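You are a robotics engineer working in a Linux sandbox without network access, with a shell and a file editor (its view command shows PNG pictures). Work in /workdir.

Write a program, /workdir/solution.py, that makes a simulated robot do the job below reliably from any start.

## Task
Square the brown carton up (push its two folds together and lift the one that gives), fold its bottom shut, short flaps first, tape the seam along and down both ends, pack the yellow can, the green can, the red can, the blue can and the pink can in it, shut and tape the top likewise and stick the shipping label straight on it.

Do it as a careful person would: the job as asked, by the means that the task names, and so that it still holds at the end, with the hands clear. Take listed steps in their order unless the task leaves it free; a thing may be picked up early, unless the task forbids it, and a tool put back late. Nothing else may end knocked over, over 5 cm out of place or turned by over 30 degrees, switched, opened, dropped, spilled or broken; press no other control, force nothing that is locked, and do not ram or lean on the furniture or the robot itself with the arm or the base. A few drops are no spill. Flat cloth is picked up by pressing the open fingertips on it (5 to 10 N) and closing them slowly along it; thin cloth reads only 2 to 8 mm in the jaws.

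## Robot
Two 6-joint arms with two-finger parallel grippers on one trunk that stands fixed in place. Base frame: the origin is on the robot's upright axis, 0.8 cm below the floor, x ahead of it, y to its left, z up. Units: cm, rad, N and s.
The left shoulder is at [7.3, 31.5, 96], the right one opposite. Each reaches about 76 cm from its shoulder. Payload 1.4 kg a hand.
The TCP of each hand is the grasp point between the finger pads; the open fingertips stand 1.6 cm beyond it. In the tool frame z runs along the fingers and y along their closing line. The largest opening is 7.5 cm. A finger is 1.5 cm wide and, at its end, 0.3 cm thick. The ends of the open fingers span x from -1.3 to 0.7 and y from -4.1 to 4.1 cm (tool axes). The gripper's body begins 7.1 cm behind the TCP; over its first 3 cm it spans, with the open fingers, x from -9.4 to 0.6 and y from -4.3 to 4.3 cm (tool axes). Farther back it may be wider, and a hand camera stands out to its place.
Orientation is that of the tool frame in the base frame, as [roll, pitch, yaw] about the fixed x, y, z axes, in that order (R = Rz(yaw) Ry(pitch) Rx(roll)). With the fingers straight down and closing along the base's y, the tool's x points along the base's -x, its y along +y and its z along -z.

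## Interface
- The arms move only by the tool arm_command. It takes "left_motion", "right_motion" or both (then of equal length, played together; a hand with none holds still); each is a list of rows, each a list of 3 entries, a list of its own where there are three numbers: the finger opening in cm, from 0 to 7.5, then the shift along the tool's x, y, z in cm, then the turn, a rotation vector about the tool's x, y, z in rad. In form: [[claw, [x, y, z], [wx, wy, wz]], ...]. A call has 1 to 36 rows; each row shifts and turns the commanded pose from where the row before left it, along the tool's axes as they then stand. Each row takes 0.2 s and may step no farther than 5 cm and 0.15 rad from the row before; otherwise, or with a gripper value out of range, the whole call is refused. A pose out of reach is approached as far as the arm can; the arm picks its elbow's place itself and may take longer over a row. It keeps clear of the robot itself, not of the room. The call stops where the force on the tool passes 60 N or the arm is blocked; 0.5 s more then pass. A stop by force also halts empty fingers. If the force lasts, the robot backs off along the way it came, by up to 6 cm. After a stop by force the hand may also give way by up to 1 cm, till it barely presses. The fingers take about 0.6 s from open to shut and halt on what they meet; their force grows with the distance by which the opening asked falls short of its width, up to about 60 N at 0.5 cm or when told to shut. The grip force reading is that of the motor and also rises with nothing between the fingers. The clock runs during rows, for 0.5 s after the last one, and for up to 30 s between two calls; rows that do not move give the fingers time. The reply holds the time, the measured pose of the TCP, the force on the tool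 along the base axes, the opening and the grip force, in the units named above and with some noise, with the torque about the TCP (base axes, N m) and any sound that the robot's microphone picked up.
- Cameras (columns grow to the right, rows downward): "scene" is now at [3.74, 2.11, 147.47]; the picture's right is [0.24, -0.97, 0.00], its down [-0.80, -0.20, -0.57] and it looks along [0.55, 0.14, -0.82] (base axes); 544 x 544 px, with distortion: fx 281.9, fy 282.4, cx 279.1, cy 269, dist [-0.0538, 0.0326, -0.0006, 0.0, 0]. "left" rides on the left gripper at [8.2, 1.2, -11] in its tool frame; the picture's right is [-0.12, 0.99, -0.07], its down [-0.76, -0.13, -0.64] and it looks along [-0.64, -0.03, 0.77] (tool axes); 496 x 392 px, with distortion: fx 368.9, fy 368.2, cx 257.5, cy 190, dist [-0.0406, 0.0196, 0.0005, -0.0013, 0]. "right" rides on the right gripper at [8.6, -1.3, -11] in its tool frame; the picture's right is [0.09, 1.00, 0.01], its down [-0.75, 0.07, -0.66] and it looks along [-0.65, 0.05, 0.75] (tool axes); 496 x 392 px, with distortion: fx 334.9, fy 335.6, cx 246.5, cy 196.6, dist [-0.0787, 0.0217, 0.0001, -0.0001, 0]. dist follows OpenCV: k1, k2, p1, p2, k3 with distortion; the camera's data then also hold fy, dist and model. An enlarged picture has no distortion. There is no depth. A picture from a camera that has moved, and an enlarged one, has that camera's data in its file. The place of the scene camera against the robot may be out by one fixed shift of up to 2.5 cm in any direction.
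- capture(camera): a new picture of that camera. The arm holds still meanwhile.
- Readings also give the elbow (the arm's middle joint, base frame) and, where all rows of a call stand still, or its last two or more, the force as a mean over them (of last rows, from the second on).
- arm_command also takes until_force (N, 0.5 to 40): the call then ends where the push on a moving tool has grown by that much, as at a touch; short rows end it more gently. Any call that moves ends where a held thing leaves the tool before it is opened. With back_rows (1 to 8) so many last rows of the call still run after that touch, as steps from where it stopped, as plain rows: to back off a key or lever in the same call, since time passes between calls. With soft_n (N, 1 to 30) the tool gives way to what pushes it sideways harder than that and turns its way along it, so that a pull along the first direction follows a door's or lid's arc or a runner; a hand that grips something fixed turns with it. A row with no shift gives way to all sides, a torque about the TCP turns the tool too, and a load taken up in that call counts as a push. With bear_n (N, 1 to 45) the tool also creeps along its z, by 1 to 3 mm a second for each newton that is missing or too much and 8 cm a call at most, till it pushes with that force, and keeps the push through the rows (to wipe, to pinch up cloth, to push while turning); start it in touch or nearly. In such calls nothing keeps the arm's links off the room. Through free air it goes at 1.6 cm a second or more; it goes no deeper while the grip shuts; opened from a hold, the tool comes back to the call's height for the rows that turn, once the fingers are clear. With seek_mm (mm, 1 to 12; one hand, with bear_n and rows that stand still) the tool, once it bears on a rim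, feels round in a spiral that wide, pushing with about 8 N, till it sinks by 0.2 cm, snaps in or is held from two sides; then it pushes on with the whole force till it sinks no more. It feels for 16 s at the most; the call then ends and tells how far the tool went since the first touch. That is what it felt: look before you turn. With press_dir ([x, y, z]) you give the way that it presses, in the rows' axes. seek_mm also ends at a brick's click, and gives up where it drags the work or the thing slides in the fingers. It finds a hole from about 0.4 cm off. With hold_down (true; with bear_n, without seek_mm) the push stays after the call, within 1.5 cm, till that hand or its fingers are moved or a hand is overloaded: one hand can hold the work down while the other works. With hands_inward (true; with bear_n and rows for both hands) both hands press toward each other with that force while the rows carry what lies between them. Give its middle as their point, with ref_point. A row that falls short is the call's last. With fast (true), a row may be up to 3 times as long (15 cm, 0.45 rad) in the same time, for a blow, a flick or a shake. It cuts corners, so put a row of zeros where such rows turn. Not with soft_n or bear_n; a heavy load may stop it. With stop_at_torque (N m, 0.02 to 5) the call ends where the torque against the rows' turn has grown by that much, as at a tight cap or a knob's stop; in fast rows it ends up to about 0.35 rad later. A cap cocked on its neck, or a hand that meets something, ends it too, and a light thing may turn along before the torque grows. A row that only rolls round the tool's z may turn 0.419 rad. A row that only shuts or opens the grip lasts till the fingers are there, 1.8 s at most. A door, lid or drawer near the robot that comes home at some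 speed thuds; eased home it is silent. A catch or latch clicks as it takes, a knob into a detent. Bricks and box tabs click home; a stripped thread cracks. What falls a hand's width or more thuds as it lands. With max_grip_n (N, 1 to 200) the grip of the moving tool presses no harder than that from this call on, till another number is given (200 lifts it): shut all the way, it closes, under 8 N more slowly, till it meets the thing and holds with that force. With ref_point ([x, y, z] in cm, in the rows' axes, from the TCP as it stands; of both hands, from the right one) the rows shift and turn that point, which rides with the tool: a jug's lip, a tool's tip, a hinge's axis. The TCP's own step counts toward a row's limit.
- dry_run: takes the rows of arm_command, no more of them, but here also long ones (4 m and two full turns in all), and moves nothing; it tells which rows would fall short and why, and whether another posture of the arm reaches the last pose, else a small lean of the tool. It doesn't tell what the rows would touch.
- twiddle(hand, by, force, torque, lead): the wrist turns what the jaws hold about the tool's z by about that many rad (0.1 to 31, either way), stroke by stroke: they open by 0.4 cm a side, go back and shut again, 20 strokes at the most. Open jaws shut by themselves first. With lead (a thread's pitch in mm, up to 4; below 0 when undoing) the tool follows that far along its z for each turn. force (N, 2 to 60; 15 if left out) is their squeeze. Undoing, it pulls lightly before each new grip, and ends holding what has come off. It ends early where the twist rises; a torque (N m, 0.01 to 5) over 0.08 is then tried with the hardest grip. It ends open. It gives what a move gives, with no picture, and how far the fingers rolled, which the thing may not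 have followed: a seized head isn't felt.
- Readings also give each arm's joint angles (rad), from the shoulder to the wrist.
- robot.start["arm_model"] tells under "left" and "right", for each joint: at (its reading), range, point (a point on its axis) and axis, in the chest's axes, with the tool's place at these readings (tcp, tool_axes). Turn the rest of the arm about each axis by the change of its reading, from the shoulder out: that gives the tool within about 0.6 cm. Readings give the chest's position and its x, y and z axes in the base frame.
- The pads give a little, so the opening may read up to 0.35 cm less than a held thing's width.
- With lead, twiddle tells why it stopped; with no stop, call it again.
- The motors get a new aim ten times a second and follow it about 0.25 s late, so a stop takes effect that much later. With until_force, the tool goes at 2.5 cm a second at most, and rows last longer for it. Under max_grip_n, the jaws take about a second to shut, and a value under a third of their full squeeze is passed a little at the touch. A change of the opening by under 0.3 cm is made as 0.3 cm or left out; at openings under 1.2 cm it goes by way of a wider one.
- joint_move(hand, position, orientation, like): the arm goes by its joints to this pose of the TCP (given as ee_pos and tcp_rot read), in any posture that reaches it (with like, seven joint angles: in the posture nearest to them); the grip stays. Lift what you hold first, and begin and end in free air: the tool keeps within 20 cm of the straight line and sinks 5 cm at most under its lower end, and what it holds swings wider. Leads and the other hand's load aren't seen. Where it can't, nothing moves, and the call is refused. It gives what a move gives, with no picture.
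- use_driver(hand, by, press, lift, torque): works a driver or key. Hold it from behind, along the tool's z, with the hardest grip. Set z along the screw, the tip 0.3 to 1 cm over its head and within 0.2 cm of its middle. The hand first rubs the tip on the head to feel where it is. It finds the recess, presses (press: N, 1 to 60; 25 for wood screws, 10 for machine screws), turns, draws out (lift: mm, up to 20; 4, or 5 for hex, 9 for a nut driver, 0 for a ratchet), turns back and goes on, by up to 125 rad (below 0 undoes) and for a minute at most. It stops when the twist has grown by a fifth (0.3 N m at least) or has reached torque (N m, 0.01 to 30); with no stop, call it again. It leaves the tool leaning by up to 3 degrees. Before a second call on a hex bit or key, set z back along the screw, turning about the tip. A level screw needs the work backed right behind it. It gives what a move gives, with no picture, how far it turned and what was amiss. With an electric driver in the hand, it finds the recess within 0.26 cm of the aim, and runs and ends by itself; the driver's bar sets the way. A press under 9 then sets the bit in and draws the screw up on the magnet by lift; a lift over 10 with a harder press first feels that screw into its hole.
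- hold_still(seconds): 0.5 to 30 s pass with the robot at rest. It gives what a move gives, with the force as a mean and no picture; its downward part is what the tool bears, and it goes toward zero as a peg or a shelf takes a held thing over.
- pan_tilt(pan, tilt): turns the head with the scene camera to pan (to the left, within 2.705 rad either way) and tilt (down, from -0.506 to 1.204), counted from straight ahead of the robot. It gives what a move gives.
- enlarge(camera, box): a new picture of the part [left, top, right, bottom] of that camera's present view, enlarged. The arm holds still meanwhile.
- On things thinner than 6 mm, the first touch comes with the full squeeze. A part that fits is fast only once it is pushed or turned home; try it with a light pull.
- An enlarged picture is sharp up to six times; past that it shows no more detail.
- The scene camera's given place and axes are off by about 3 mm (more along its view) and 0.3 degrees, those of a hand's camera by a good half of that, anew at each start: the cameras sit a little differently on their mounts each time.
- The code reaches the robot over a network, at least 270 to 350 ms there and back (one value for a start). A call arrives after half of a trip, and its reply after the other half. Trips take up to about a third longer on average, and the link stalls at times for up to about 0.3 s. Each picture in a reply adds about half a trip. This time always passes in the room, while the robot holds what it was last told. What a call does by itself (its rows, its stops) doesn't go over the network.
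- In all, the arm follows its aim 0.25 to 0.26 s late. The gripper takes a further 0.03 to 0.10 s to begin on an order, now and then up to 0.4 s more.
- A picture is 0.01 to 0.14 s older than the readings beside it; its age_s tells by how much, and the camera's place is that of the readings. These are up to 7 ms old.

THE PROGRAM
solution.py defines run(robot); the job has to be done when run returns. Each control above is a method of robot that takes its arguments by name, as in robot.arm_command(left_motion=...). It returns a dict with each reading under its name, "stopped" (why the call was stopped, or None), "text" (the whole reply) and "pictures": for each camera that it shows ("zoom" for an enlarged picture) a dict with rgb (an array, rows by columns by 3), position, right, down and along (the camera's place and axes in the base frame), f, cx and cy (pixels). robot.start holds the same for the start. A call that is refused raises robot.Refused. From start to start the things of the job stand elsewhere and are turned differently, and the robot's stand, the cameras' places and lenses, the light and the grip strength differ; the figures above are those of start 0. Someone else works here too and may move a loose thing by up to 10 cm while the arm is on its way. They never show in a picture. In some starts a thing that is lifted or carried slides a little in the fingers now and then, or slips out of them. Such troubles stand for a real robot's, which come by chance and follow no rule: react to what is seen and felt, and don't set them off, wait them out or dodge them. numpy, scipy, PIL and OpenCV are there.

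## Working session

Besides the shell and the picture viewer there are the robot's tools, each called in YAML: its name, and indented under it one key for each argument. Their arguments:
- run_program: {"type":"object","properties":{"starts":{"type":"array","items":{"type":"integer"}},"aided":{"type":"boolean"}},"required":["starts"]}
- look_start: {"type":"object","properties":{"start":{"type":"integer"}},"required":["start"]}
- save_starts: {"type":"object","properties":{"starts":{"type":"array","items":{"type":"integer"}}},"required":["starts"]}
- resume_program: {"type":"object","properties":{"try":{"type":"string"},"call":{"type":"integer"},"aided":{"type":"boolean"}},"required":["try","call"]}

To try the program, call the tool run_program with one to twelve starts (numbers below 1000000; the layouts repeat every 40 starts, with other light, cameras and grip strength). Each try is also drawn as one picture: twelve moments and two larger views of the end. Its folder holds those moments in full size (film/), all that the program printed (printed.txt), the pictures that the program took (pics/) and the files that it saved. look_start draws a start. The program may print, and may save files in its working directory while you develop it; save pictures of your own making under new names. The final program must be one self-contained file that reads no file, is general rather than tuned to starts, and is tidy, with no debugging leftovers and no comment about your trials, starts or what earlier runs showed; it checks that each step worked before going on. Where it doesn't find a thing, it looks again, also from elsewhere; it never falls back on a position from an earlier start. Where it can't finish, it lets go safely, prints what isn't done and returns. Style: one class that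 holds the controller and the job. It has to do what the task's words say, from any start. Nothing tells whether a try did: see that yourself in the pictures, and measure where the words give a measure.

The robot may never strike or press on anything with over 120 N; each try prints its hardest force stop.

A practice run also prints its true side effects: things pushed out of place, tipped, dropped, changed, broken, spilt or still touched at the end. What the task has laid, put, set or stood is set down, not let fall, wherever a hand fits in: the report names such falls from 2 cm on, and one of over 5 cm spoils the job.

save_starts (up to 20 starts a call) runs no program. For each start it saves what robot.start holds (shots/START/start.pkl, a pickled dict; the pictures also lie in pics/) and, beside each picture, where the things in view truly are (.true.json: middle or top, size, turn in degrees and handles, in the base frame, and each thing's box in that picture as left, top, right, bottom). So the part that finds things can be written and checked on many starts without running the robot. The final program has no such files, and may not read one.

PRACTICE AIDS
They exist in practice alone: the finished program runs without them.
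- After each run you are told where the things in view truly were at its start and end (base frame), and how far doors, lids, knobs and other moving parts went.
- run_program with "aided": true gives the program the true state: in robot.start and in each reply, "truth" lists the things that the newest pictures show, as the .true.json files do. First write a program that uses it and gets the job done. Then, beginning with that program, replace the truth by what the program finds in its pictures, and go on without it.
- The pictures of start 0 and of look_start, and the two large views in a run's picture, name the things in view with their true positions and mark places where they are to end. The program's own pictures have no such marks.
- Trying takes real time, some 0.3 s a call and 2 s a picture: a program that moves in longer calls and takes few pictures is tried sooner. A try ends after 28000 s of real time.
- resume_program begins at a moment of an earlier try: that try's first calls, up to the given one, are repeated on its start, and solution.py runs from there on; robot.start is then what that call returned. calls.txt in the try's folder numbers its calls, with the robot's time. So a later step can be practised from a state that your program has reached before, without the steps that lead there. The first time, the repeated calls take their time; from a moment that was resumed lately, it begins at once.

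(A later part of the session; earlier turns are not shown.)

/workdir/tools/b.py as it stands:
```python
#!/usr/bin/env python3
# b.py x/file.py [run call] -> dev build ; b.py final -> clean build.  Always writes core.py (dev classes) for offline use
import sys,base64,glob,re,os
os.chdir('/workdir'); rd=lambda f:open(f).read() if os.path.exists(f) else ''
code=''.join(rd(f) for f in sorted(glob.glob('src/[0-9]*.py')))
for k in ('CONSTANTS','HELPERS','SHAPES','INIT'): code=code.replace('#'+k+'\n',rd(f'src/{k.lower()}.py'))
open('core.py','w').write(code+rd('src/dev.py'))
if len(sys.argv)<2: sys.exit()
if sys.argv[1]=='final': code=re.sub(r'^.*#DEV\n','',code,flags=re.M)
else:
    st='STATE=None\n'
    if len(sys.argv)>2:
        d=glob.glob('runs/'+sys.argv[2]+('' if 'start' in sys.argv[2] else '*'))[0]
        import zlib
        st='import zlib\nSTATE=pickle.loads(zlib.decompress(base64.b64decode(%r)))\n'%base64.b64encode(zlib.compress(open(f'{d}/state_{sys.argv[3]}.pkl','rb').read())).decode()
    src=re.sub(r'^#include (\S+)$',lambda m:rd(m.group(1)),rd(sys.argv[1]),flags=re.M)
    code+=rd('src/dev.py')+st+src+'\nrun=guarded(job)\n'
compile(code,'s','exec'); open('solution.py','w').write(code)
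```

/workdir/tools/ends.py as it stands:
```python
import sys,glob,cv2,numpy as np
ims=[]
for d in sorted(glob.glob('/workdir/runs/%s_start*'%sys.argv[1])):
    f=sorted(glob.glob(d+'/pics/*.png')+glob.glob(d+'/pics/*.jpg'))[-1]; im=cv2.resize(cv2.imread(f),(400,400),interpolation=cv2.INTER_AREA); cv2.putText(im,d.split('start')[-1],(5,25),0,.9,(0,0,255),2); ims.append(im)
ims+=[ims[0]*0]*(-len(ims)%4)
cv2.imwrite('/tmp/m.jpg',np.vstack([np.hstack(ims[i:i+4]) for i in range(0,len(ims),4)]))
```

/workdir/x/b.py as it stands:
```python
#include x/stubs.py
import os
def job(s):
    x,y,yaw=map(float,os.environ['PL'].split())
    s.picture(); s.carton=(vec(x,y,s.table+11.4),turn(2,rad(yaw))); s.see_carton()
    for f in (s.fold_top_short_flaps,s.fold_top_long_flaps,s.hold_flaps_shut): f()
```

run_program:
  starts: [414,415,416,417,418,419,420,421,422,423,424,425]
  aided: true

```text
start 414: the program ran to its end; ended at 1283 s after 555 calls; force stops 0; side effects: none; picture: runs/142_start414/film.png
truly, at the start (base frame, cm): brown carton middle [49.0, 7.0, 75.0], turned -85.0 degrees; yellow can middle [49.8, 36.6, 79.2], turned 68.0 degrees; brown carton inside top [44.1, 6.6, 82.7], turned -85.0 degrees; green can middle [34.9, 44.8, 79.2], turned -22.0 degrees; red can middle [54.7, 22.9, 79.2], turned -141.0 degrees; blue can middle [22.3, 40.4, 79.2], turned -94.0 degrees; pink can middle [31.1, 25.6, 79.2], turned 150.0 degrees; brown carton front bottom flap middle [39.7, 6.2, 75.0], turned to 0.0 degrees (shut 90.0, open 0.0); brown carton left bottom flap middle [39.8, 9.2, 75.6], turned to 0.0 degrees (shut 90.0, open 0.0); brown carton back bottom flap middle [40.9, -8.7, 75.9], turned to 0.0 degrees (shut 90.0, open 0.0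); brown carton right bottom flap middle [41.6, -11.7, 75.3], turned to -0.0 degrees (shut 90.0, open 0.0); brown carton left wall middle [48.8, 10.0, 75.6], turned to 2.0 degrees (shut 90.0, open 0.0); brown carton back wall middle [50.3, -8.0, 75.9], turned to 178.0 degrees (shut 90.0, open 0.0); brown carton left top flap middle [57.7, 10.7, 75.6], turned to 0.0 degrees (shut 90.0, open 0.0); brown carton front top flap middle [58.4, 7.8, 75.0], turned to 0.0 degrees (shut 90.0, open 0.0); brown carton back top flap middle [59.6, -7.2, 75.9], turned to 0.0 degrees (shut 90.0, open 0.0)
truly, at the end (base frame, cm): brown carton middle [37.6, -7.4, 80.6], turned 163.0 degrees; yellow can middle [44.8, -4.9, 79.9], turned -68.0 degrees; green can middle [38.5, -2.9, 79.5], turned 46.0 degrees; red can middle [31.3, -1.3, 79.9], turned 48.0 degrees; blue can middle [44.0, 2.5, 79.9], turned 159.0 degrees; pink can middle [36.7, 4.5, 79.9], turned 33.0 degrees; shipping label middle [38.1, -2.7, 86.3], turned -106.0 degrees; red tape gun middle [32.5, -34.1, 77.7], turned -95.0 degrees; label feeder middle [52.8, -36.9, 78.6], turned -90.0 degrees
truly, parts that move: brown carton front bottom flap turns from 90 (shut) to 0 (open) degrees: 0 at the start, -13.2 to 90.7 on the way, 90 at the end; brown carton left bottom flap turns from 90 (shut) to 0 (open) degrees: 0 at the start, -0.6 to 162 on the way, 89.7 at the end; brown carton back bottom flap turns from 90 (shut) to 0 (open) degrees: 0 at the start, -12.9 to 90.6 on the way, 90 at the end; brown carton right bottom flap turns from 90 (shut) to 0 (open) degrees: -0 at the start, -5.9 to 161.1 on the way, 89.7 at the end; brown carton left wall turns from 90 (shut) to 0 (open) degrees: 2 at the start, 2 to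 135 on the way, 87.4 at the end; brown carton back wall turns from 90 (shut) to 0 (open) degrees: 178 at the start, 45 to 178 on the way, 92.6 at the end; brown carton left top flap turns from 90 (shut) to 0 (open) degrees: 0 at the start, -0.4 to 100.1 on the way, 89.9 at the end; brown carton front top flap turns from 90 (shut) to 0 (open) degrees: 0 at the start, -13 to 90.3 on the way, 90.2 at the end
Trying again: the fingers miss the folds.
The carton is packed, taped and labelled.

start 415: the program ran to its end; ended at 1254 s after 567 calls; force stops 0; side effects: none; picture: runs/142_start415/film.png
truly, at the start (base frame, cm): yellow can middle [64.1, 26.9, 78.9], turned 140.0 degrees; brown carton inside top [35.1, -1.9, 82.5], turned -80.0 degrees; green can middle [34.7, 19.1, 78.9], turned 94.0 degrees; red can middle [68.6, 0.0, 78.9], turned -40.0 degrees; blue can middle [55.4, 17.2, 78.9], turned -127.0 degrees; pink can middle [64.1, 14.2, 78.9], turned 118.0 degrees; shipping label middle [67.0, -41.3, 82.2], turned -83.0 degrees; red tape gun middle [51.9, -41.2, 77.5], turned -66.0 degrees; brown carton right bottom flap middle [34.4, -20.3, 75.1], turned to -0.0 degrees (shut 90.0, open 0.0); brown carton back bottom flap middle [33.4, -17.4, 75.7], turned to 0.0 degrees (shut 90.0, open 0.0); brown carton right wall middle [43.2, -18.7, 75.1], turned to 2.0 degrees (shut 90.0, open 0.0); brown carton back wall middle [42.7, -15.7, 75.7], turned to 178.0 degrees (shut 90.0, open 0.0)
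truly, at the end (base frame, cm): brown carton middle [39.0, -7.3, 80.4], turned 166.0 degrees; yellow can middle [45.9, -3.8, 79.6], turned 128.0 degrees; green can middle [39.3, -2.7, 79.2], turned -38.0 degrees; red can middle [32.6, -1.0, 79.6], turned -98.0 degrees; blue can middle [44.9, 3.4, 79.6], turned -161.0 degrees; pink can middle [37.2, 5.5, 79.6], turned 143.0 degrees; shipping label middle [39.5, -2.8, 86.1], turned -104.0 degrees; red tape gun middle [51.8, -42.4, 77.5], turned -67.0 degrees
truly, parts that move: brown carton right bottom flap turns from 90 (shut) to 0 (open) degrees: -0 at the start, -7.6 to 160.9 on the way, 89.7 at the end; brown carton back bottom flap turns from 90 (shut) to 0 (open) degrees: 0 at the start, -11.7 to 90.5 on the way, 90 at the end; brown carton right wall turns from 90 (shut) to 0 (open) degrees: 2 at the start, 2 to 135 on the way, 87.4 at the end; brown carton back wall turns from 90 (shut) to 0 (open) degrees: 178 at the start, 45 to 178 on the way, 92.6 at the end; brown carton left top flap turns from 90 (shut) to 0 (open) degrees: 0 at the start, -1 to 102.4 on the way, 89.9 at the end; brown carton front top flap turns from 90 (shut) to 0 (open) degrees: 0 at the start, -14 to 90.3 on the way, 90.2 at the end; brown carton left wall turns from 90 (shut) to 0 (open) degrees: 2 at the start, 2 to 135 on the way, 87.4 at the end; brown carton back top flap turns from 90 (shut) to 0 (open) degrees: 0 at the start, -12.9 to 90.3 on the way, 90.2 at the end
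The carton is packed, taped and labelled.

start 416: the program ran to its end; ended at 1256 s after 574 calls; force stops 0; side effects: none; picture: runs/142_start416/film.png
truly, at the start (base frame, cm): yellow can middle [31.2, 44.3, 79.1], turned 76.0 degrees; brown carton inside top [45.0, 18.4, 82.7], turned -84.0 degrees; green can middle [47.8, 35.2, 79.1], turned 11.0 degrees; red can middle [67.5, 46.1, 79.1], turned 113.0 degrees; blue can middle [65.7, 28.0, 79.1], turned -128.0 degrees; pink can middle [44.9, 42.0, 79.1], turned 171.0 degrees; shipping label middle [66.8, -25.0, 82.4], turned -84.0 degrees; red tape gun middle [49.7, -25.0, 77.7], turned -112.0 degrees; label feeder middle [69.4, -24.7, 78.6], turned -84.0 degrees; brown carton right bottom flap middle [42.9, 0.0, 75.3], turned to -0.0 degrees (shut 90.0, open 0.0); brown carton back bottom flap middle [42.2, 3.0, 75.9], turned to 0.0 degrees (shut 90.0, open 0.0); brown carton right wall middle [51.9, 1.0, 75.3], turned to 2.0 degrees (shut 90.0, open 0.0); brown carton back wall middle [51.5, 4.0, 75.9], turned to 178.0 degrees (shut 90.0, open 0.0); brown carton back top flap middle [60.9, 5.0, 75.9], turned to 0.0 degrees (shut 90.0, open 0.0)
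truly, at the end (base frame, cm): brown carton middle [43.3, -6.9, 80.6], turned 168.0 degrees; yellow can middle [51.0, -3.7, 79.8], turned -13.0 degrees; green can middle [43.5, -2.7, 79.4], turned 71.0 degrees; red can middle [36.5, -1.4, 79.8], turned -175.0 degrees; blue can middle [48.7, 3.6, 79.8], turned 42.0 degrees; pink can middle [41.1, 5.3, 79.8], turned 158.0 degrees; shipping label middle [43.9, -2.7, 86.3], turned -100.0 degrees; red tape gun middle [46.3, -24.0, 77.7], turned -109.0 degrees
truly, parts that move: brown carton right bottom flap turns from 90 (shut) to 0 (open) degrees: -0 at the start, -7 to 160.1 on the way, 89.7 at the end; brown carton back bottom flap turns from 90 (shut) to 0 (open) degrees: 0 at the start, -13.4 to 90.5 on the way, 90 at the end; brown carton right wall turns from 90 (shut) to 0 (open) degrees: 2 at the start, 2 to 135 on the way, 87.4 at the end; brown carton back wall turns from 90 (shut) to 0 (open) degrees: 178 at the start, 45 to 178 on the way, 92.6 at the end; brown carton back top flap turns from 90 (shut) to 0 (open) degrees: 0 at the start, -12.9 to 90.3 on the way, 90.2 at the end; brown carton left bottom flap turns from 90 (shut) to 0 (open) degrees: 0 at the start, -0.8 to 161.2 on the way, 89.7 at the end; brown carton left wall turns from 90 (shut) to 0 (open) degrees: 2 at the start, 2 to 135 on the way, 87.4 at the end; brown carton front top flap turns from 90 (shut) to 0 (open) degrees: 0 at the start, -13.1 to 90.3 on the way, 90.2 at the end
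The carton is packed, taped and labelled.

start 417: the program ran to its end; ended at 1263 s after 582 calls; force stops 0; side effects: none; picture: runs/142_start417/film.png
truly, at the start (base frame, cm): brown carton middle [41.4, 14.9, 73.7], turned -66.0 degrees; yellow can middle [30.0, 31.1, 78.3], turned 98.0 degrees; brown carton inside top [36.8, 13.0, 81.4], turned -66.0 degrees; green can middle [62.9, 29.4, 78.3], turned 171.0 degrees; red can middle [47.0, 51.2, 78.3], turned 102.0 degrees; blue can middle [37.6, 34.3, 78.3], turned -157.0 degrees; pink can middle [64.2, 17.7, 78.3], turned -7.0 degrees; brown carton back bottom flap middle [38.8, -2.5, 74.6], turned to 0.0 degrees (shut 90.0, open 0.0); brown carton front bottom flap middle [32.8, 11.2, 73.7], turned to 0.0 degrees (shut 90.0, open 0.0); brown carton left bottom flap middle [31.9, 14.1, 74.4], turned to 0.0 degrees (shut 90.0, open 0.0); brown carton back wall middle [47.4, 1.2, 74.6], turned to 178.0 degrees (shut 90.0, open 0.0); brown carton left wall middle [40.2, 17.7, 74.4], turned to 2.0 degrees (shut 90.0, open 0.0); brown carton back top flap middle [56.0, 5.0, 74.6], turned to 0.0 degrees (shut 90.0, open 0.0); brown carton front top flap middle [50.0, 18.7, 73.7], turned to 0.0 degrees (shut 90.0, open 0.0); brown carton left top flap middle [48.4, 21.3, 74.4], turned to 0.0 degrees (shut 90.0, open 0.0); red tape gun middle [42.2, -34.0, 76.5], turned -89.0 degrees
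truly, at the end (base frame, cm): brown carton middle [44.8, -1.0, 79.3], turned -163.0 degrees; yellow can middle [49.1, 5.0, 79.0], turned -59.0 degrees; green can middle [42.8, 2.6, 78.6], turned -142.0 degrees; red can middle [36.3, 0.6, 79.0], turned -27.0 degrees; pink can middle [37.0, 8.4, 79.0], turned -60.0 degrees; shipping label middle [43.1, 3.4, 85.1], turned -71.0 degrees; red tape gun middle [41.8, -35.1, 76.5], turned -89.0 degrees
truly, parts that move: brown carton back bottom flap turns from 90 (shut) to 0 (open) degrees: 0 at the start, -12.9 to 90.4 on the way, 90 at the end; brown carton front bottom flap turns from 90 (shut) to 0 (open) degrees: 0 at the start, -13.2 to 90.4 on the way, 90 at the end; brown carton left bottom flap turns from 90 (shut) to 0 (open) degrees: 0 at the start, -0.5 to 161 on the way, 89.7 at the end; brown carton back wall turns from 90 (shut) to 0 (open) degrees: 178 at the start, 45 to 178 on the way, 92.6 at the end; brown carton left wall turns from 90 (shut) to 0 (open) degrees: 2 at the start, 2 to 135 on the way, 87.4 at the end; brown carton back top flap turns from 90 (shut) to 0 (open) degrees: 0 at the start, -12.8 to 90.3 on the way, 90.2 at the end; brown carton front top flap turns from 90 (shut) to 0 (open) degrees: 0 at the start, -13.3 to 90.4 on the way, 90.2 at the end; brown carton left top flap turns from 90 (shut) to 0 (open) degrees: 0 at the start, -0.6 to 94.9 on the way, 89.9 at the end
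The carton is packed, taped and labelled.

start 418: the program ran to its end; ended at 1194 s after 540 calls; force stops 0; side effects: none; picture: runs/142_start418/film.png
truly, at the start (base frame, cm): brown carton middle [42.5, 0.7, 73.6], turned -96.0 degrees; yellow can middle [58.5, 15.8, 77.7], turned 12.0 degrees; brown carton inside top [37.6, 1.2, 81.3], turned -96.0 degrees; green can middle [29.7, 30.5, 77.7], turned 168.0 degrees; red can middle [50.8, 28.5, 77.7], turned -164.0 degrees; blue can middle [43.2, 36.8, 77.7], turned 90.0 degrees; pink can middle [58.2, 24.2, 77.7], turned -165.0 degrees; shipping label middle [49.8, -45.8, 80.9], turned -96.0 degrees; red tape gun middle [33.6, -42.0, 76.3], turned -100.0 degrees; label feeder middle [52.3, -46.0, 77.2], turned -96.0 degrees; brown carton right bottom flap middle [31.7, -16.3, 73.9], turned to -0.0 degrees (shut 90.0, open 0.0); brown carton right wall middle [40.7, -17.2, 73.9], turned to 2.0 degrees (shut 90.0, open 0.0); brown carton back bottom flap middle [31.6, -13.2, 74.5], turned to 0.0 degrees (shut 90.0, open 0.0); brown carton back wall middle [41.0, -14.2, 74.5], turned to 178.0 degrees (shut 90.0, open 0.0); brown carton back top flap middle [50.3, -15.2, 74.5], turned to 0.0 degrees (shut 90.0, open 0.0)
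truly, at the end (base frame, cm): brown carton middle [39.9, -7.0, 79.2], turned 165.0 degrees; yellow can middle [46.2, -4.1, 78.4], turned 68.0 degrees; green can middle [40.2, -3.1, 78.0], turned 93.0 degrees; red can middle [33.2, -1.2, 78.4], turned -110.0 degrees; blue can middle [45.7, 3.3, 78.4], turned -106.0 degrees; pink can middle [38.4, 5.5, 78.4], turned 150.0 degrees; shipping label middle [41.0, -2.4, 84.9], turned -104.0 degrees; red tape gun middle [32.4, -41.9, 76.3], turned -100.0 degrees; label feeder middle [52.3, -46.0, 77.2], turned -96.0 degrees
truly, parts that move: brown carton right bottom flap turns from 90 (shut) to 0 (open) degrees: -0 at the start, -7.1 to 160.9 on the way, 89.7 at the end; brown carton right wall turns from 90 (shut) to 0 (open) degrees: 2 at the start, 2 to 135 on the way, 87.5 at the end; brown carton back bottom flap turns from 90 (shut) to 0 (open) degrees: 0 at the start, -16 to 90.4 on the way, 90 at the end; brown carton back wall turns from 90 (shut) to 0 (open) degrees: 178 at the start, 45 to 178 on the way, 92.5 at the end; brown carton back top flap turns from 90 (shut) to 0 (open) degrees: 0 at the start, -12.9 to 90.3 on the way, 90.2 at the end; brown carton left top flap turns from 90 (shut) to 0 (open) degrees: 0 at the start, 0 to 101.7 on the way, 89.9 at the end; brown carton front top flap turns from 90 (shut) to 0 (open) degrees: 0 at the start, -12.9 to 90.6 on the way, 90.2 at the end; brown carton left wall turns from 90 (shut) to 0 (open) degrees: 2 at the start, 2 to 135 on the way, 87.5 at the end
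The carton is packed, taped and labelled.

start 419: the program ran to its end; ended at 1289 s after 572 calls; force stops 0; side effects: none; picture: runs/142_start419/film.png
truly, at the start (base frame, cm): brown carton middle [45.9, 1.6, 74.5], turned -95.0 degrees; yellow can middle [52.4, 33.9, 78.7], turned 72.0 degrees; brown carton inside top [41.0, 2.0, 82.1], turned -95.0 degrees; green can middle [39.0, 21.6, 78.7], turned -72.0 degrees; red can middle [26.9, 20.3, 78.7], turned 88.0 degrees; blue can middle [26.4, 32.4, 78.7], turned 17.0 degrees; pink can middle [41.0, 28.8, 78.7], turned -141.0 degrees; shipping label middle [45.3, -37.5, 81.8], turned -120.0 degrees; brown carton back bottom flap middle [35.2, -12.5, 75.4], turned to 0.0 degrees (shut 90.0, open 0.0); brown carton front bottom flap middle [36.6, 2.5, 74.5], turned to 0.0 degrees (shut 90.0, open 0.0); brown carton left bottom flap middle [37.3, 5.4, 75.1], turned to 0.0 degrees (shut 90.0, open 0.0); brown carton back wall middle [44.5, -13.3, 75.4], turned to 178.0 degrees (shut 90.0, open 0.0); brown carton left wall middle [46.2, 4.6, 75.1], turned to 2.0 degrees (shut 90.0, open 0.0); brown carton back top flap middle [53.9, -14.2, 75.4], turned to 0.0 degrees (shut 90.0, open 0.0); brown carton front top flap middle [55.3, 0.7, 74.5], turned to 0.0 degrees (shut 90.0, open 0.0); brown carton left top flap middle [55.2, 3.7, 75.1], turned to 0.0 degrees (shut 90.0, open 0.0)
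truly, at the end (base frame, cm): brown carton middle [39.7, -8.0, 80.0], turned 164.0 degrees; yellow can middle [46.6, -5.2, 79.4], turned -53.0 degrees; green can middle [39.8, -3.5, 79.0], turned -2.0 degrees; red can middle [33.3, -2.0, 79.4], turned -35.0 degrees; blue can middle [46.0, 1.9, 79.4], turned -136.0 degrees; pink can middle [38.6, 4.5, 79.4], turned -16.0 degrees; shipping label middle [39.9, -3.7, 85.8], turned -105.0 degrees; red tape gun middle [26.6, -37.6, 77.2], turned -88.0 degrees; label feeder middle [47.6, -38.8, 78.0], turned -120.0 degrees
truly, parts that move: brown carton back bottom flap turns from 90 (shut) to 0 (open) degrees: 0 at the start, -12.6 to 90.4 on the way, 90 at the end; brown carton front bottom flap turns from 90 (shut) to 0 (open) degrees: 0 at the start, -13 to 90.4 on the way, 90 at the end; brown carton left bottom flap turns from 90 (shut) to 0 (open) degrees: 0 at the start, -0.4 to 161 on the way, 89.7 at the end; brown carton back wall turns from 90 (shut) to 0 (open) degrees: 178 at the start, 45 to 178 on the way, 92.6 at the end; brown carton left wall turns from 90 (shut) to 0 (open) degrees: 2 at the start, 2 to 135 on the way, 87.4 at the end; brown carton back top flap turns from 90 (shut) to 0 (open) degrees: 0 at the start, -13.2 to 90.3 on the way, 90.2 at the end; brown carton front top flap turns from 90 (shut) to 0 (open) degrees: 0 at the start, -13.1 to 90.3 on the way, 90.2 at the end; brown carton left top flap turns from 90 (shut) to 0 (open) degrees: 0 at the start, -1.1 to 98.6 on the way, 89.9 at the end
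Trying again: the green can slipped out of the hand.
The carton is packed, taped and labelled.

start 420: the program ran to its end; ended at 1303 s after 567 calls; force stops 0; side effects: none; picture: runs/142_start420/film.png
truly, at the start (base frame, cm): brown carton middle [40.3, 7.0, 73.6], turned -60.0 degrees; yellow can middle [39.2, 29.4, 77.6], turned -142.0 degrees; brown carton inside top [36.1, 4.5, 81.3], turned -60.0 degrees; green can middle [46.0, 33.7, 77.6], turned -54.0 degrees; red can middle [45.3, 47.6, 77.6], turned 66.0 degrees; blue can middle [53.3, 30.0, 77.6], turned 95.0 degrees; pink can middle [70.2, 34.2, 77.6], turned -11.0 degrees; shipping label middle [52.2, -25.0, 81.0], turned -68.0 degrees; brown carton left bottom flap middle [31.1, 5.0, 74.3], turned to 0.0 degrees (shut 90.0, open 0.0); brown carton front bottom flap middle [32.2, 2.2, 73.6], turned to 0.0 degrees (shut 90.0, open 0.0); brown carton back bottom flap middle [39.8, -10.7, 74.5], turned to 0.0 degrees (shut 90.0, open 0.0); brown carton left wall middle [38.8, 9.6, 74.3], turned to 2.0 degrees (shut 90.0, open 0.0); brown carton back wall middle [47.9, -6.0, 74.5], turned to 178.0 degrees (shut 90.0, open 0.0); brown carton left top flap middle [46.6, 14.1, 74.3], turned to 0.0 degrees (shut 90.0, open 0.0); brown carton front top flap middle [48.4, 11.7, 73.6], turned to 0.0 degrees (shut 90.0, open 0.0); brown carton back top flap middle [56.0, -1.2, 74.5], turned to 0.0 degrees (shut 90.0, open 0.0)
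truly, at the end (base frame, cm): brown carton middle [40.5, -7.9, 79.2], turned 170.0 degrees; yellow can middle [46.8, -4.7, 78.3], turned -72.0 degrees; green can middle [40.3, -4.2, 77.9], turned 161.0 degrees; red can middle [33.3, -2.9, 78.3], turned -129.0 degrees; blue can middle [45.5, 2.9, 78.3], turned 168.0 degrees; pink can middle [37.8, 4.1, 78.3], turned 78.0 degrees; shipping label middle [40.4, -3.1, 85.0], turned -98.0 degrees; red tape gun middle [38.0, -34.5, 76.3], turned -88.0 degrees
truly, parts that move: brown carton left bottom flap turns from 90 (shut) to 0 (open) degrees: 0 at the start, -0.4 to 161.6 on the way, 89.7 at the end; brown carton front bottom flap turns from 90 (shut) to 0 (open) degrees: 0 at the start, -12.4 to 90.5 on the way, 90 at the end; brown carton back bottom flap turns from 90 (shut) to 0 (open) degrees: 0 at the start, -12.9 to 90.4 on the way, 90 at the end; brown carton left wall turns from 90 (shut) to 0 (open) degrees: 2 at the start, 2 to 135 on the way, 87.4 at the end; brown carton back wall turns from 90 (shut) to 0 (open) degrees: 178 at the start, 45 to 178 on the way, 92.6 at the end; brown carton left top flap turns from 90 (shut) to 0 (open) degrees: 0 at the start, -0.6 to 102.7 on the way, 89.9 at the end; brown carton front top flap turns from 90 (shut) to 0 (open) degrees: 0 at the start, -13.2 to 90.3 on the way, 90.2 at the end; brown carton back top flap turns from 90 (shut) to 0 (open) degrees: 0 at the start, -13.3 to 90.3 on the way, 90.2 at the end
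Trying again: the blue can slipped out of the hand.
The carton is packed, taped and labelled.

start 421: the program ran to its end; ended at 1221 s after 554 calls; force stops 0; side effects: none; picture: runs/142_start421/film.png
truly, at the start (base frame, cm): brown carton middle [44.3, 0.0, 74.3], turned -87.0 degrees; yellow can middle [47.8, 37.5, 78.3], turned 66.0 degrees; brown carton inside top [39.4, -0.3, 82.0], turned -87.0 degrees; green can middle [38.0, 26.4, 78.3], turned 153.0 degrees; red can middle [42.8, 17.5, 78.3], turned 177.0 degrees; blue can middle [63.1, 26.8, 78.3], turned 140.0 degrees; pink can middle [30.6, 20.7, 78.3], turned 64.0 degrees; brown carton back bottom flap middle [35.8, -15.5, 75.2], turned to 0.0 degrees (shut 90.0, open 0.0); brown carton front bottom flap middle [35.0, -0.5, 74.3], turned to 0.0 degrees (shut 90.0, open 0.0); brown carton left bottom flap middle [35.2, 2.5, 74.9], turned to 0.0 degrees (shut 90.0, open 0.0); brown carton back wall middle [45.2, -15.0, 75.2], turned to 178.0 degrees (shut 90.0, open 0.0); brown carton left wall middle [44.2, 3.0, 74.9], turned to 2.0 degrees (shut 90.0, open 0.0); brown carton left top flap middle [53.2, 3.5, 74.9], turned to 0.0 degrees (shut 90.0, open 0.0); brown carton back top flap middle [54.5, -14.5, 75.2], turned to 0.0 degrees (shut 90.0, open 0.0); brown carton front top flap middle [53.7, 0.5, 74.3], turned to 0.0 degrees (shut 90.0, open 0.0)
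truly, at the end (base frame, cm): brown carton middle [45.1, -4.8, 79.8], turned -155.0 degrees; yellow can middle [48.0, 2.2, 79.0], turned 149.0 degrees; green can middle [42.8, -0.6, 78.6], turned 9.0 degrees; red can middle [36.0, -3.7, 79.0], turned -45.0 degrees; pink can middle [36.1, 3.3, 79.0], turned -12.0 degrees; shipping label middle [42.9, -0.8, 85.6], turned -67.0 degrees; red tape gun middle [30.3, -47.6, 77.0], turned -107.0 degrees; label feeder middle [47.4, -52.9, 77.9], turned -94.0 degrees
truly, parts that move: brown carton back bottom flap turns from 90 (shut) to 0 (open) degrees: 0 at the start, -13.4 to 90.5 on the way, 90 at the end; brown carton front bottom flap turns from 90 (shut) to 0 (open) degrees: 0 at the start, -12.2 to 90.5 on the way, 90 at the end; brown carton left bottom flap turns from 90 (shut) to 0 (open) degrees: 0 at the start, -0.6 to 160.7 on the way, 89.7 at the end; brown carton back wall turns from 90 (shut) to 0 (open) degrees: 178 at the start, 45 to 178 on the way, 92.6 at the end; brown carton left wall turns from 90 (shut) to 0 (open) degrees: 2 at the start, 2 to 135 on the way, 87.4 at the end; brown carton left top flap turns from 90 (shut) to 0 (open) degrees: 0 at the start, -1.2 to 102.6 on the way, 89.9 at the end; brown carton back top flap turns from 90 (shut) to 0 (open) degrees: 0 at the start, -13.4 to 90.3 on the way, 90.2 at the end; brown carton front top flap turns from 90 (shut) to 0 (open) degrees: 0 at the start, -12.8 to 90.4 on the way, 90.2 at the end
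The carton is packed, taped and labelled.

start 422: the program ran to its end; ended at 1268 s after 576 calls; force stops 0; side effects: none; picture: runs/142_start422/film.png
truly, at the start (base frame, cm): brown carton middle [33.2, 11.0, 73.3], turned -99.0 degrees; yellow can middle [57.6, 12.4, 77.2], turned -16.0 degrees; brown carton inside top [28.3, 11.8, 80.9], turned -99.0 degrees; green can middle [39.2, 31.1, 77.2], turned -37.0 degrees; red can middle [48.2, 26.3, 77.2], turned 72.0 degrees; blue can middle [34.1, 40.8, 77.2], turned -91.0 degrees; pink can middle [24.3, 38.5, 77.2], turned 126.0 degrees; shipping label middle [48.3, -30.7, 80.6], turned -96.0 degrees; red tape gun middle [35.1, -36.4, 76.0], turned -74.0 degrees; label feeder middle [50.8, -31.0, 76.8], turned -96.0 degrees; brown carton left bottom flap middle [24.8, 15.5, 73.9], turned to 0.0 degrees (shut 90.0, open 0.0); brown carton left wall middle [33.7, 14.0, 73.9], turned to 2.0 degrees (shut 90.0, open 0.0); brown carton front bottom flap middle [23.9, 12.6, 73.3], turned to 0.0 degrees (shut 90.0, open 0.0); brown carton left top flap middle [42.6, 12.5, 73.9], turned to 0.0 degrees (shut 90.0, open 0.0); brown carton front top flap middle [42.5, 9.5, 73.3], turned to 0.0 degrees (shut 90.0, open 0.0); brown carton right top flap middle [39.1, -8.2, 73.5], turned to -0.0 degrees (shut 90.0, open 0.0)
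truly, at the end (base frame, cm): brown carton middle [40.0, -7.2, 78.8], turned 165.0 degrees; yellow can middle [46.3, -4.0, 77.9], turned -21.0 degrees; green can middle [40.3, -2.5, 77.6], turned -10.0 degrees; red can middle [33.6, -0.6, 78.0], turned -62.0 degrees; pink can middle [38.8, 4.9, 77.9], turned -50.0 degrees; shipping label middle [40.7, -2.9, 84.6], turned -104.0 degrees; red tape gun middle [34.2, -36.4, 76.0], turned -73.0 degrees; label feeder middle [50.9, -31.0, 76.8], turned -96.0 degrees
truly, parts that move: brown carton left bottom flap turns from 90 (shut) to 0 (open) degrees: 0 at the start, 0 to 162.2 on the way, 89.7 at the end; brown carton left wall turns from 90 (shut) to 0 (open) degrees: 2 at the start, 2 to 135 on the way, 87.4 at the end; brown carton front bottom flap turns from 90 (shut) to 0 (open) degrees: 0 at the start, -12 to 90.4 on the way, 90 at the end; brown carton left top flap turns from 90 (shut) to 0 (open) degrees: 0 at the start, -1.1 to 103.6 on the way, 89.9 at the end; brown carton front top flap turns from 90 (shut) to 0 (open) degrees: 0 at the start, -13.2 to 90.3 on the way, 90.2 at the end; brown carton right top flap turns from 90 (shut) to 0 (open) degrees: -0 at the start, -0 to 103.5 on the way, 89.9 at the end; brown carton right wall turns from 90 (shut) to 0 (open) degrees: 2 at the start, 2 to 135 on the way, 87.4 at the end; brown carton back top flap turns from 90 (shut) to 0 (open) degrees: 0 at the start, -13.5 to 90.3 on the way, 90.2 at the end
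Trying again: the fingers missed the green can.
The carton is packed, taped and labelled.

start 423: the program ran to its end; ended at 1172 s after 526 calls; force stops 0; side effects: none; picture: runs/142_start423/film.png
truly, at the start (base frame, cm): brown carton middle [47.4, 5.1, 74.8], turned -79.0 degrees; yellow can middle [51.8, 23.8, 78.7], turned 33.0 degrees; brown carton inside top [42.5, 4.2, 82.4], turned -79.0 degrees; green can middle [43.2, 37.7, 78.7], turned 160.0 degrees; red can middle [32.3, 33.2, 78.7], turned -131.0 degrees; blue can middle [57.7, 37.7, 78.7], turned 73.0 degrees; pink can middle [38.5, 25.8, 78.7], turned 46.0 degrees; shipping label middle [56.8, -42.9, 82.1], turned -109.0 degrees; brown carton front bottom flap middle [38.2, 3.4, 74.8], turned to 0.0 degrees (shut 90.0, open 0.0); brown carton left bottom flap middle [38.0, 6.4, 75.4], turned to 0.0 degrees (shut 90.0, open 0.0); brown carton back bottom flap middle [41.0, -11.4, 75.7], turned to 0.0 degrees (shut 90.0, open 0.0); brown carton left wall middle [46.8, 8.1, 75.4], turned to 2.0 degrees (shut 90.0, open 0.0); brown carton back wall middle [50.2, -9.6, 75.7], turned to 178.0 degrees (shut 90.0, open 0.0); brown carton left top flap middle [55.7, 9.8, 75.4], turned to 0.0 degrees (shut 90.0, open 0.0); brown carton front top flap middle [56.6, 6.9, 74.8], turned to 0.0 degrees (shut 90.0, open 0.0); brown carton back top flap middle [59.4, -7.8, 75.7], turned to 0.0 degrees (shut 90.0, open 0.0)
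truly, at the end (base frame, cm): brown carton middle [39.5, -7.1, 80.3], turned 165.0 degrees; yellow can middle [46.2, -3.8, 79.4], turned 30.0 degrees; green can middle [39.9, -2.2, 79.0], turned -118.0 degrees; red can middle [33.0, -0.9, 79.4], turned 105.0 degrees; blue can middle [45.9, 3.8, 79.4], turned 148.0 degrees; pink can middle [38.3, 5.7, 79.4], turned -70.0 degrees; shipping label middle [40.1, -2.7, 86.1], turned -104.0 degrees; red tape gun middle [39.5, -39.3, 77.5], turned -76.0 degrees; label feeder middle [59.2, -43.8, 78.3], turned -109.0 degrees
truly, parts that move: brown carton front bottom flap turns from 90 (shut) to 0 (open) degrees: 0 at the start, -13.9 to 90.5 on the way, 90 at the end; brown carton left bottom flap turns from 90 (shut) to 0 (open) degrees: 0 at the start, -0.5 to 160.6 on the way, 89.7 at the end; brown carton back bottom flap turns from 90 (shut) to 0 (open) degrees: 0 at the start, -12.2 to 90.5 on the way, 90 at the end; brown carton left wall turns from 90 (shut) to 0 (open) degrees: 2 at the start, 2 to 135 on the way, 87.4 at the end; brown carton back wall turns from 90 (shut) to 0 (open) degrees: 178 at the start, 45 to 178 on the way, 92.6 at the end; brown carton left top flap turns from 90 (shut) to 0 (open) degrees: 0 at the start, -1 to 103.8 on the way, 89.9 at the end; brown carton front top flap turns from 90 (shut) to 0 (open) degrees: 0 at the start, -12.7 to 90.7 on the way, 90.2 at the end; brown carton back top flap turns from 90 (shut) to 0 (open) degrees: 0 at the start, -13.5 to 90.3 on the way, 90.2 at the end
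The carton is packed, taped and labelled.

start 424: the program ran to its end; ended at 1209 s after 556 calls; force stops 0; side effects: none; picture: runs/142_start424/film.png
truly, at the start (base frame, cm): brown carton middle [44.8, -2.2, 74.6], turned -108.0 degrees; yellow can middle [52.5, 21.1, 78.9], turned -125.0 degrees; brown carton inside top [40.1, -0.7, 82.3], turned -108.0 degrees; green can middle [30.4, 31.3, 78.9], turned 22.0 degrees; red can middle [43.9, 37.7, 78.9], turned -74.0 degrees; blue can middle [36.1, 14.7, 78.9], turned 179.0 degrees; pink can middle [29.0, 17.1, 78.9], turned -22.0 degrees; shipping label middle [54.7, -42.9, 82.0], turned -97.0 degrees; red tape gun middle [37.1, -41.6, 77.3], turned -47.0 degrees; brown carton left bottom flap middle [37.2, 3.5, 75.3], turned to 0.0 degrees (shut 90.0, open 0.0); brown carton front bottom flap middle [35.9, 0.7, 74.6], turned to 0.0 degrees (shut 90.0, open 0.0); brown carton right wall middle [39.1, -19.3, 74.9], turned to 2.0 degrees (shut 90.0, open 0.0); label feeder middle [57.3, -43.2, 78.2], turned -97.0 degrees; brown carton right bottom flap middle [30.6, -16.5, 74.9], turned to -0.0 degrees (shut 90.0, open 0.0); brown carton left wall middle [45.8, 0.6, 75.3], turned to 2.0 degrees (shut 90.0, open 0.0); brown carton back wall middle [40.1, -16.5, 75.5], turned to 178.0 degrees (shut 90.0, open 0.0)
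truly, at the end (base frame, cm): brown carton middle [39.9, -7.5, 80.2], turned 164.0 degrees; yellow can middle [46.3, -5.0, 79.6], turned 143.0 degrees; green can middle [40.0, -3.9, 79.2], turned -54.0 degrees; red can middle [33.2, -1.5, 79.6], turned 148.0 degrees; pink can middle [38.6, 5.0, 79.6], turned 143.0 degrees; shipping label middle [40.5, -3.2, 86.0], turned -106.0 degrees; red tape gun middle [39.3, -43.0, 77.3], turned -47.0 degrees; label feeder middle [57.3, -43.2, 78.2], turned -97.0 degrees
truly, parts that move: brown carton left bottom flap turns from 90 (shut) to 0 (open) degrees: 0 at the start, -0.7 to 161.2 on the way, 89.7 at the end; brown carton front bottom flap turns from 90 (shut) to 0 (open) degrees: 0 at the start, -13.3 to 90.6 on the way, 90 at the end; brown carton right wall turns from 90 (shut) to 0 (open) degrees: 2 at the start, 2 to 135 on the way, 87.4 at the end; brown carton right bottom flap turns from 90 (shut) to 0 (open) degrees: -0 at the start, -7.2 to 160.6 on the way, 89.7 at the end; brown carton left wall turns from 90 (shut) to 0 (open) degrees: 2 at the start, 2 to 135 on the way, 87.4 at the end; brown carton back wall turns from 90 (shut) to 0 (open) degrees: 178 at the start, 45 to 178 on the way, 92.6 at the end; brown carton back bottom flap turns from 90 (shut) to 0 (open) degrees: 0 at the start, -12.8 to 90.6 on the way, 90 at the end; brown carton back top flap turns from 90 (shut) to 0 (open) degrees: 0 at the start, -12.9 to 90.3 on the way, 90.2 at the end
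The carton is packed, taped and labelled.

start 425: the program ran to its end; ended at 1303 s after 571 calls; force stops 0; side effects: none; picture: runs/142_start425/film.png
truly, at the start (base frame, cm): brown carton middle [46.6, 5.3, 73.5], turned -68.0 degrees; yellow can middle [53.5, 24.7, 77.7], turned -34.0 degrees; brown carton inside top [42.0, 3.4, 81.1], turned -68.0 degrees; green can middle [40.3, 43.1, 77.7], turned 46.0 degrees; red can middle [77.4, 32.1, 77.7], turned -118.0 degrees; blue can middle [44.0, 27.2, 77.7], turned -77.0 degrees; pink can middle [61.6, 39.0, 77.7], turned -135.0 degrees; brown carton left bottom flap middle [37.1, 4.7, 74.1], turned to 0.0 degrees (shut 90.0, open 0.0); brown carton front bottom flap middle [37.9, 1.7, 73.5], turned to 0.0 degrees (shut 90.0, open 0.0); brown carton back bottom flap middle [43.6, -12.1, 74.4], turned to 0.0 degrees (shut 90.0, open 0.0); brown carton left wall middle [45.4, 8.1, 74.1], turned to 2.0 degrees (shut 90.0, open 0.0); brown carton back wall middle [52.3, -8.6, 74.4], turned to 178.0 degrees (shut 90.0, open 0.0); brown carton left top flap middle [53.7, 11.5, 74.1], turned to 0.0 degrees (shut 90.0, open 0.0); brown carton front top flap middle [55.2, 8.9, 73.5], turned to 0.0 degrees (shut 90.0, open 0.0); brown carton back top flap middle [60.9, -5.0, 74.4], turned to 0.0 degrees (shut 90.0, open 0.0)
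truly, at the end (base frame, cm): brown carton middle [42.4, -7.9, 79.0], turned 164.0 degrees; yellow can middle [49.3, -4.5, 78.4], turned 30.0 degrees; green can middle [42.8, -3.0, 78.1], turned -113.0 degrees; red can middle [36.2, -1.2, 78.4], turned -96.0 degrees; blue can middle [48.6, 2.7, 78.4], turned -61.0 degrees; pink can middle [40.9, 4.7, 78.4], turned -80.0 degrees; shipping label middle [43.2, -3.8, 84.8], turned -104.0 degrees; red tape gun middle [40.7, -35.3, 76.2], turned -90.0 degrees; label feeder middle [59.7, -40.5, 77.0], turned -110.0 degrees
truly, parts that move: brown carton left bottom flap turns from 90 (shut) to 0 (open) degrees: 0 at the start, -0.2 to 161.3 on the way, 89.7 at the end; brown carton front bottom flap turns from 90 (shut) to 0 (open) degrees: 0 at the start, -13.3 to 90.5 on the way, 90 at the end; brown carton back bottom flap turns from 90 (shut) to 0 (open) degrees: 0 at the start, -12.7 to 90.4 on the way, 90 at the end; brown carton left wall turns from 90 (shut) to 0 (open) degrees: 2 at the start, 2 to 135 on the way, 87.4 at the end; brown carton back wall turns from 90 (shut) to 0 (open) degrees: 178 at the start, 45 to 178 on the way, 92.6 at the end; brown carton left top flap turns from 90 (shut) to 0 (open) degrees: 0 at the start, -1.1 to 99.2 on the way, 89.9 at the end; brown carton front top flap turns from 90 (shut) to 0 (open) degrees: 0 at the start, -12.8 to 90.3 on the way, 90.2 at the end; brown carton back top flap turns from 90 (shut) to 0 (open) degrees: 0 at the start, -13.7 to 90.3 on the way, 90.2 at the end
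The carton is packed, taped and labelled.
```

```bash
cd /workdir; rm -f /tmp/m.jpg; python3 tools/ends.py 142 | cut -c1-200; grep -h "TROUBLE" runs/142_start*/log.txt | cut -c1-120
```

```text
[151] TROUBLE the fingers miss the folds
[128] TROUBLE the green can slipped out of the hand
[128] TROUBLE the blue can slipped out of the hand
[318] TROUBLE the fingers missed the green can
```

View /tmp/m.jpg

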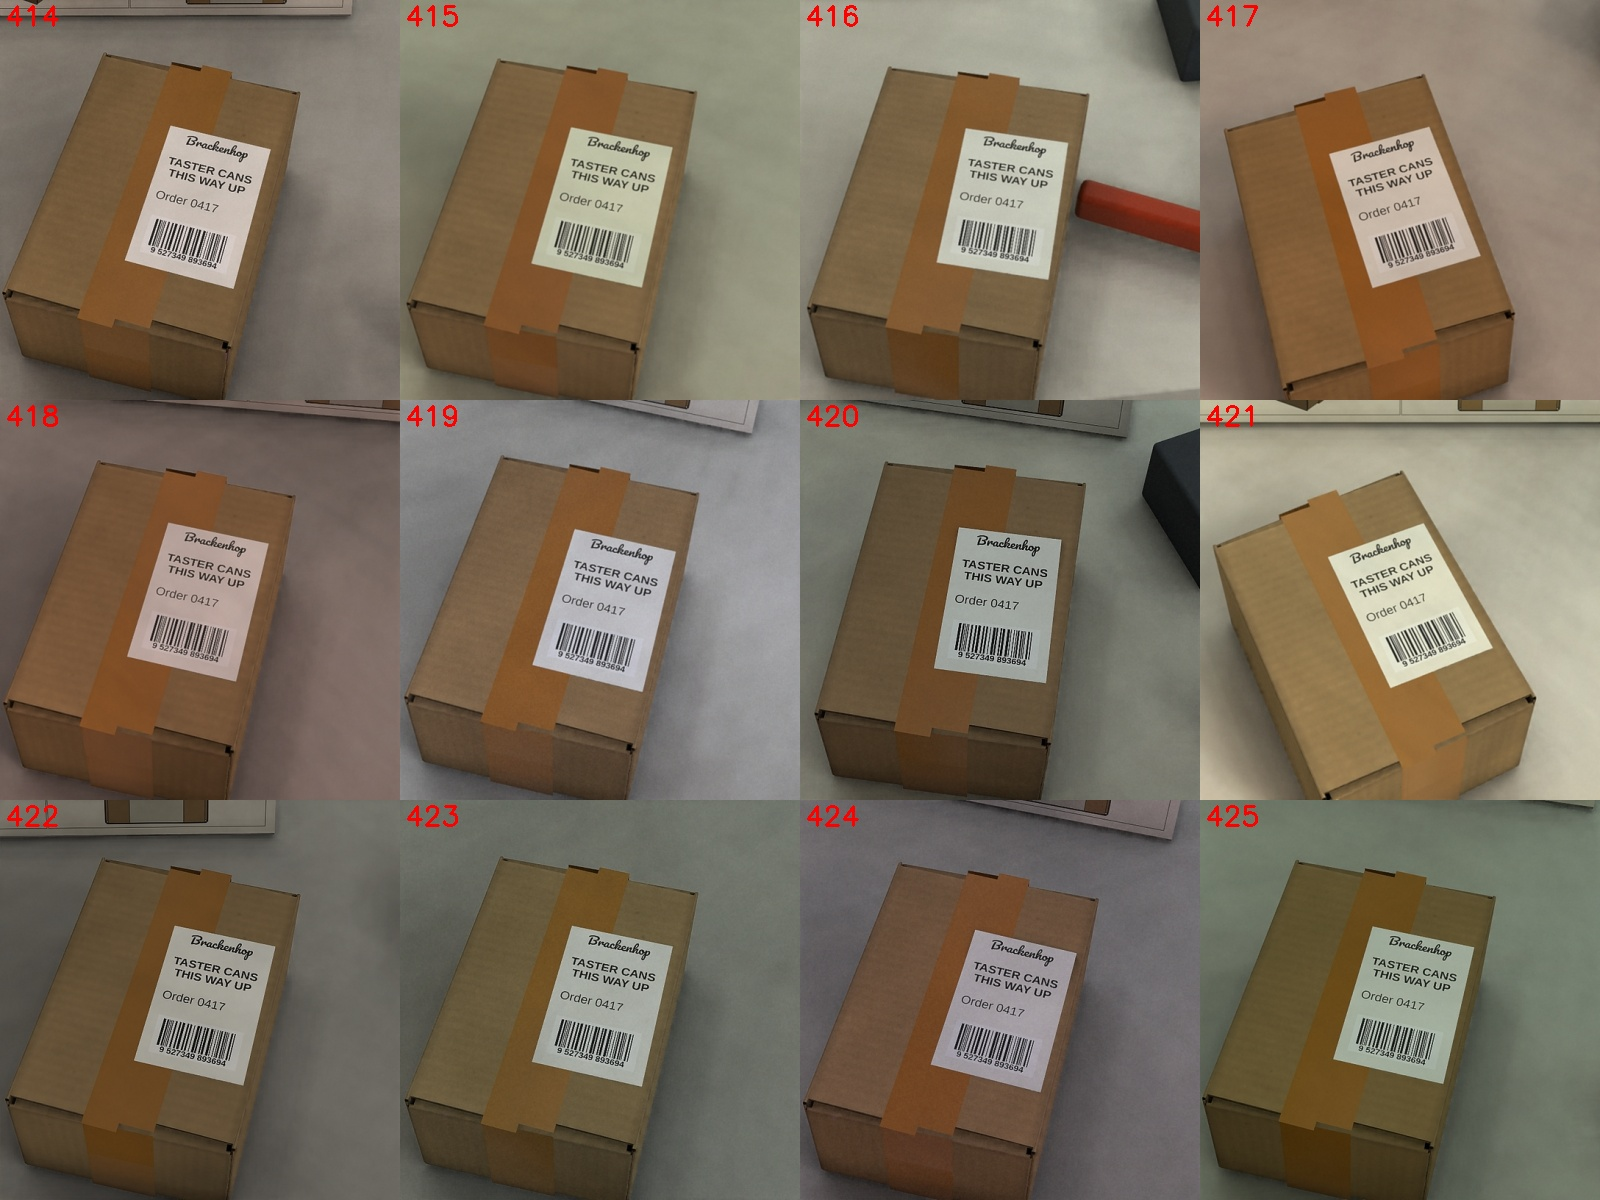

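```bash
cd /workdir && python3 tools/b.py final && wc solution.py && awk 'length>120{print FILENAME": "FNR": "length}' solution.py; grep -n "DEV\|self\.log\|self\.snap\|self\.save\|self\.seen\|truth\|open(\|pickle\|json" solution.py | cut -c1-140; python3 -m pyflakes solution.py 2>&1 | head; python3 - <<'E'
import ast,re
src=open('/workdir/solution.py').read(); t=ast.parse(src)
names=[n.name for n in ast.walk(t) if isinstance(n,ast.FunctionDef)]+[x.id for n in t.body if isinstance(n,ast.Assign) for x in ast.walk(n.targets[0]) if isinstance(x,ast.Name)]
print('unused:',[n for n in names if len(re.findall(r'\b'+n+r'\b',src))<2])
print('classes:',[n.name for n in t.body if isinstance(n,ast.ClassDef)])
E
sed -n 1,48p solution.py; grep -n -i "start\b\|trial\|earlier\|layout" solution.py | cut -c1-150
```

```text
  2131  13900 114601 solution.py
2059:    def lay_carton_open(self):
python3.13: No module named pyflakes
unused: ['__init__']
classes: ['CartonPacker']
"""Sets up a flat carton, packs five cans in it, tapes it shut and labels it.

Units are cm, N and rad in the base frame; the angles of flaps and leans are in degrees.
An "aim" is a tuple (TCP position, tool axes, finger opening, force to exert).
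A "box" is a tuple (middle, axes, half sizes), an "arm" one of (side, shoulder, axes of its mount).
"""
import re
from contextlib import suppress
from functools import partial
from itertools import product, starmap

import cv2
import numpy as np
from scipy.spatial.transform import Rotation

rad, deg, norm = np.radians, np.degrees, np.linalg.norm
EYE = np.eye(3)
X, Y, Z = EYE
NIL, LEVEL = np.zeros(3), X + Y


def vec(*values):
    return np.array(values, float)


# The robot
HANDS = ('left', 'right')
SIDE = {'left': -1.0, 'right': 1.0}
OTHER = {'left': 'right', 'right': 'left'}
ARMS = {hand: (SIDE[hand], vec(6, -30 * SIDE[hand], 96), EYE) for hand in HANDS}
JOINT_LOW = vec(-2.583, -1.536, 0.035, -1.536, 0.035, -2.059)
JOINT_HIGH = vec(3.019, 2.059, 3.054, 1.536, 3.107, 2.059)
JOINT_STIFFNESS = vec(80, 80, 80, 10, 10, 10)
JOINT_SAG = rad(vec(0, 1.0, 0.33, 2.9, 3.3, 0))
JOINT_PLAY = rad(vec(0.17, 0.04, 0, 0, 0.15, 0.05))
JOINT_LEVER = vec(45, 45, 35, 22, 17, 9)
PARKED = vec(-0.75, 0.1, 1.5, 1.2, 1.57, 0)
WRIST_TO_TCP = vec(4.4, 0, 16.63)
FINGERTIP = vec(0, 0, 1.6)
FOREARM_BALLS = vec((0, 0, 0, 5.5), (-3.5, -4, 3.5, 5), (-3.5, 4, 3.5, 5), (-6, 0, 9, 4), (-6, 0, 14, 3.5),
                    (-6, 0, 19, 3.5), (-6, 0, 24.5, 4.5))
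WRIST_BALLS = vec((-6.7, 0, 0, 4.7))
TRUNK = [(vec(0, 0, 83.2), EYE, vec(16.7, 45, 4.7)), (vec(5, 30, 90), EYE, vec(5, 5, 8)),
         (vec(5, -30, 90), EYE, vec(5, 5, 8)), (vec(-5, 0, 115), EYE, vec(4, 4, 35)),
         (vec(2, 0, 150), EYE, vec(7, 7, 7))]

# Looks, against the colour of the table: least and most hue, saturation and brightness
LOOKS = {'card': ((8, 0.24, -1), (46, 2, 9)), 'tape': ((16, 0.5, -1), (42, 2, 9)),
307:    """A shape put at a pose. A shape lists convex parts as (points, look); later ones hide earlier ones."""
393:            start = x
395:                way = scale * np.eye(count)[k] if k < count else x - start
396:                for trial in (x + way, x - way):
397:                    if (value := score(trial)) > best:
398:                        best, x = value, trial
400:            if x is start:
410:        self.reading = dict(robot.start)
609:    def route(self, hand, start, goal, opening):
610:        """Postures that lead from start to goal round the obstacles."""
616:            needed = np.minimum(ends[0] + 0.15 * distance(q, start), ends[1] + 0.15 * distance(q, goal)) - 0.2
619:        ends = self.clearance(hand, [start, goal], opening)
620:        if free(start, goal):
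621:            return [start, goal]
623:        trees, found = ([[start]], [[goal]]), []
625:            q = start + (goal - start) * random.uniform(-0.1, 1.1)
908:        start = max((best_near(x, 2, 0.5) for x in rough), key=score)
910:            start = best_near(max((start + step * t for t in np.linspace(-3, 3, 43)), key=score), 1, 0.5)
912:        best = start + climb(lambda amounts: score(start + amounts @ steps) - abs(amounts).sum(), len(steps)) @ steps
1246:        start, end = self.take_can(hand, colour, tilt), self.can_grasp(hand, colour, goal, [tilt])[1]
1247:        postures = np.linspace(*(inverse(self.arm[hand], *aim[:2])[0] for aim in (start, end)), 9)
1249:               for p, q in zip(np.linspace(start[0], end[0], 9), postures)]
1251:                and self.margin(hand, *way) > 0.05 and self.room_at_can(hand, colour, start, *way)[1] > -0.3:
1331:            point = vec(7.5 + 13 * SIDE[hand], np.clip(36 - start[0][0], -4.5, 7), height)
1332:            to_base = (ARMS[hand][1] - start[0]) @ start[1] - point
1340:        start = self.carton
1382:        level, start = {hand: self.tip(hand)[2] - self.table for hand in HANDS}, self.shear
1384:        self.move(self.carton, 0.5, right=changed(lift(start, 0), 2.2 * X))
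1386:        self.move(self.carton, 0.5, left=changed(brace(0), 0.1 * Z), right=lift(start, 0))
1387:        span = squeeze([(start, 9)])
1391:        most = np.interp(start, (5, 18), (32, 20))
1392:        squeeze([(start, most), (start + 4, most), (start + 8, 0.8 * most), (start + 17, 17)], step=0.4)
1393:        given = span - squeeze([(max(30, start + 20), 11), (48, 9)], step=1)
1396:                squeeze([(start, 12)], step=1)
1632:        start, top, end, down = 11.4, 29, 7.3, (-(HEIGHT + FLAP) * Z, EYE)
1634:        self.approach(**{hand: lambda hand=hand: placed(down, hold(hand, start + 2, 22, 18, 0, 4)) for hand in HANDS})
1637:        self.move_both(foot, hold, [(start, 10, 15, 0, 2), (start, 0, 15, 0), (start, 0, 15)], step=0.7, dwell=1)
```

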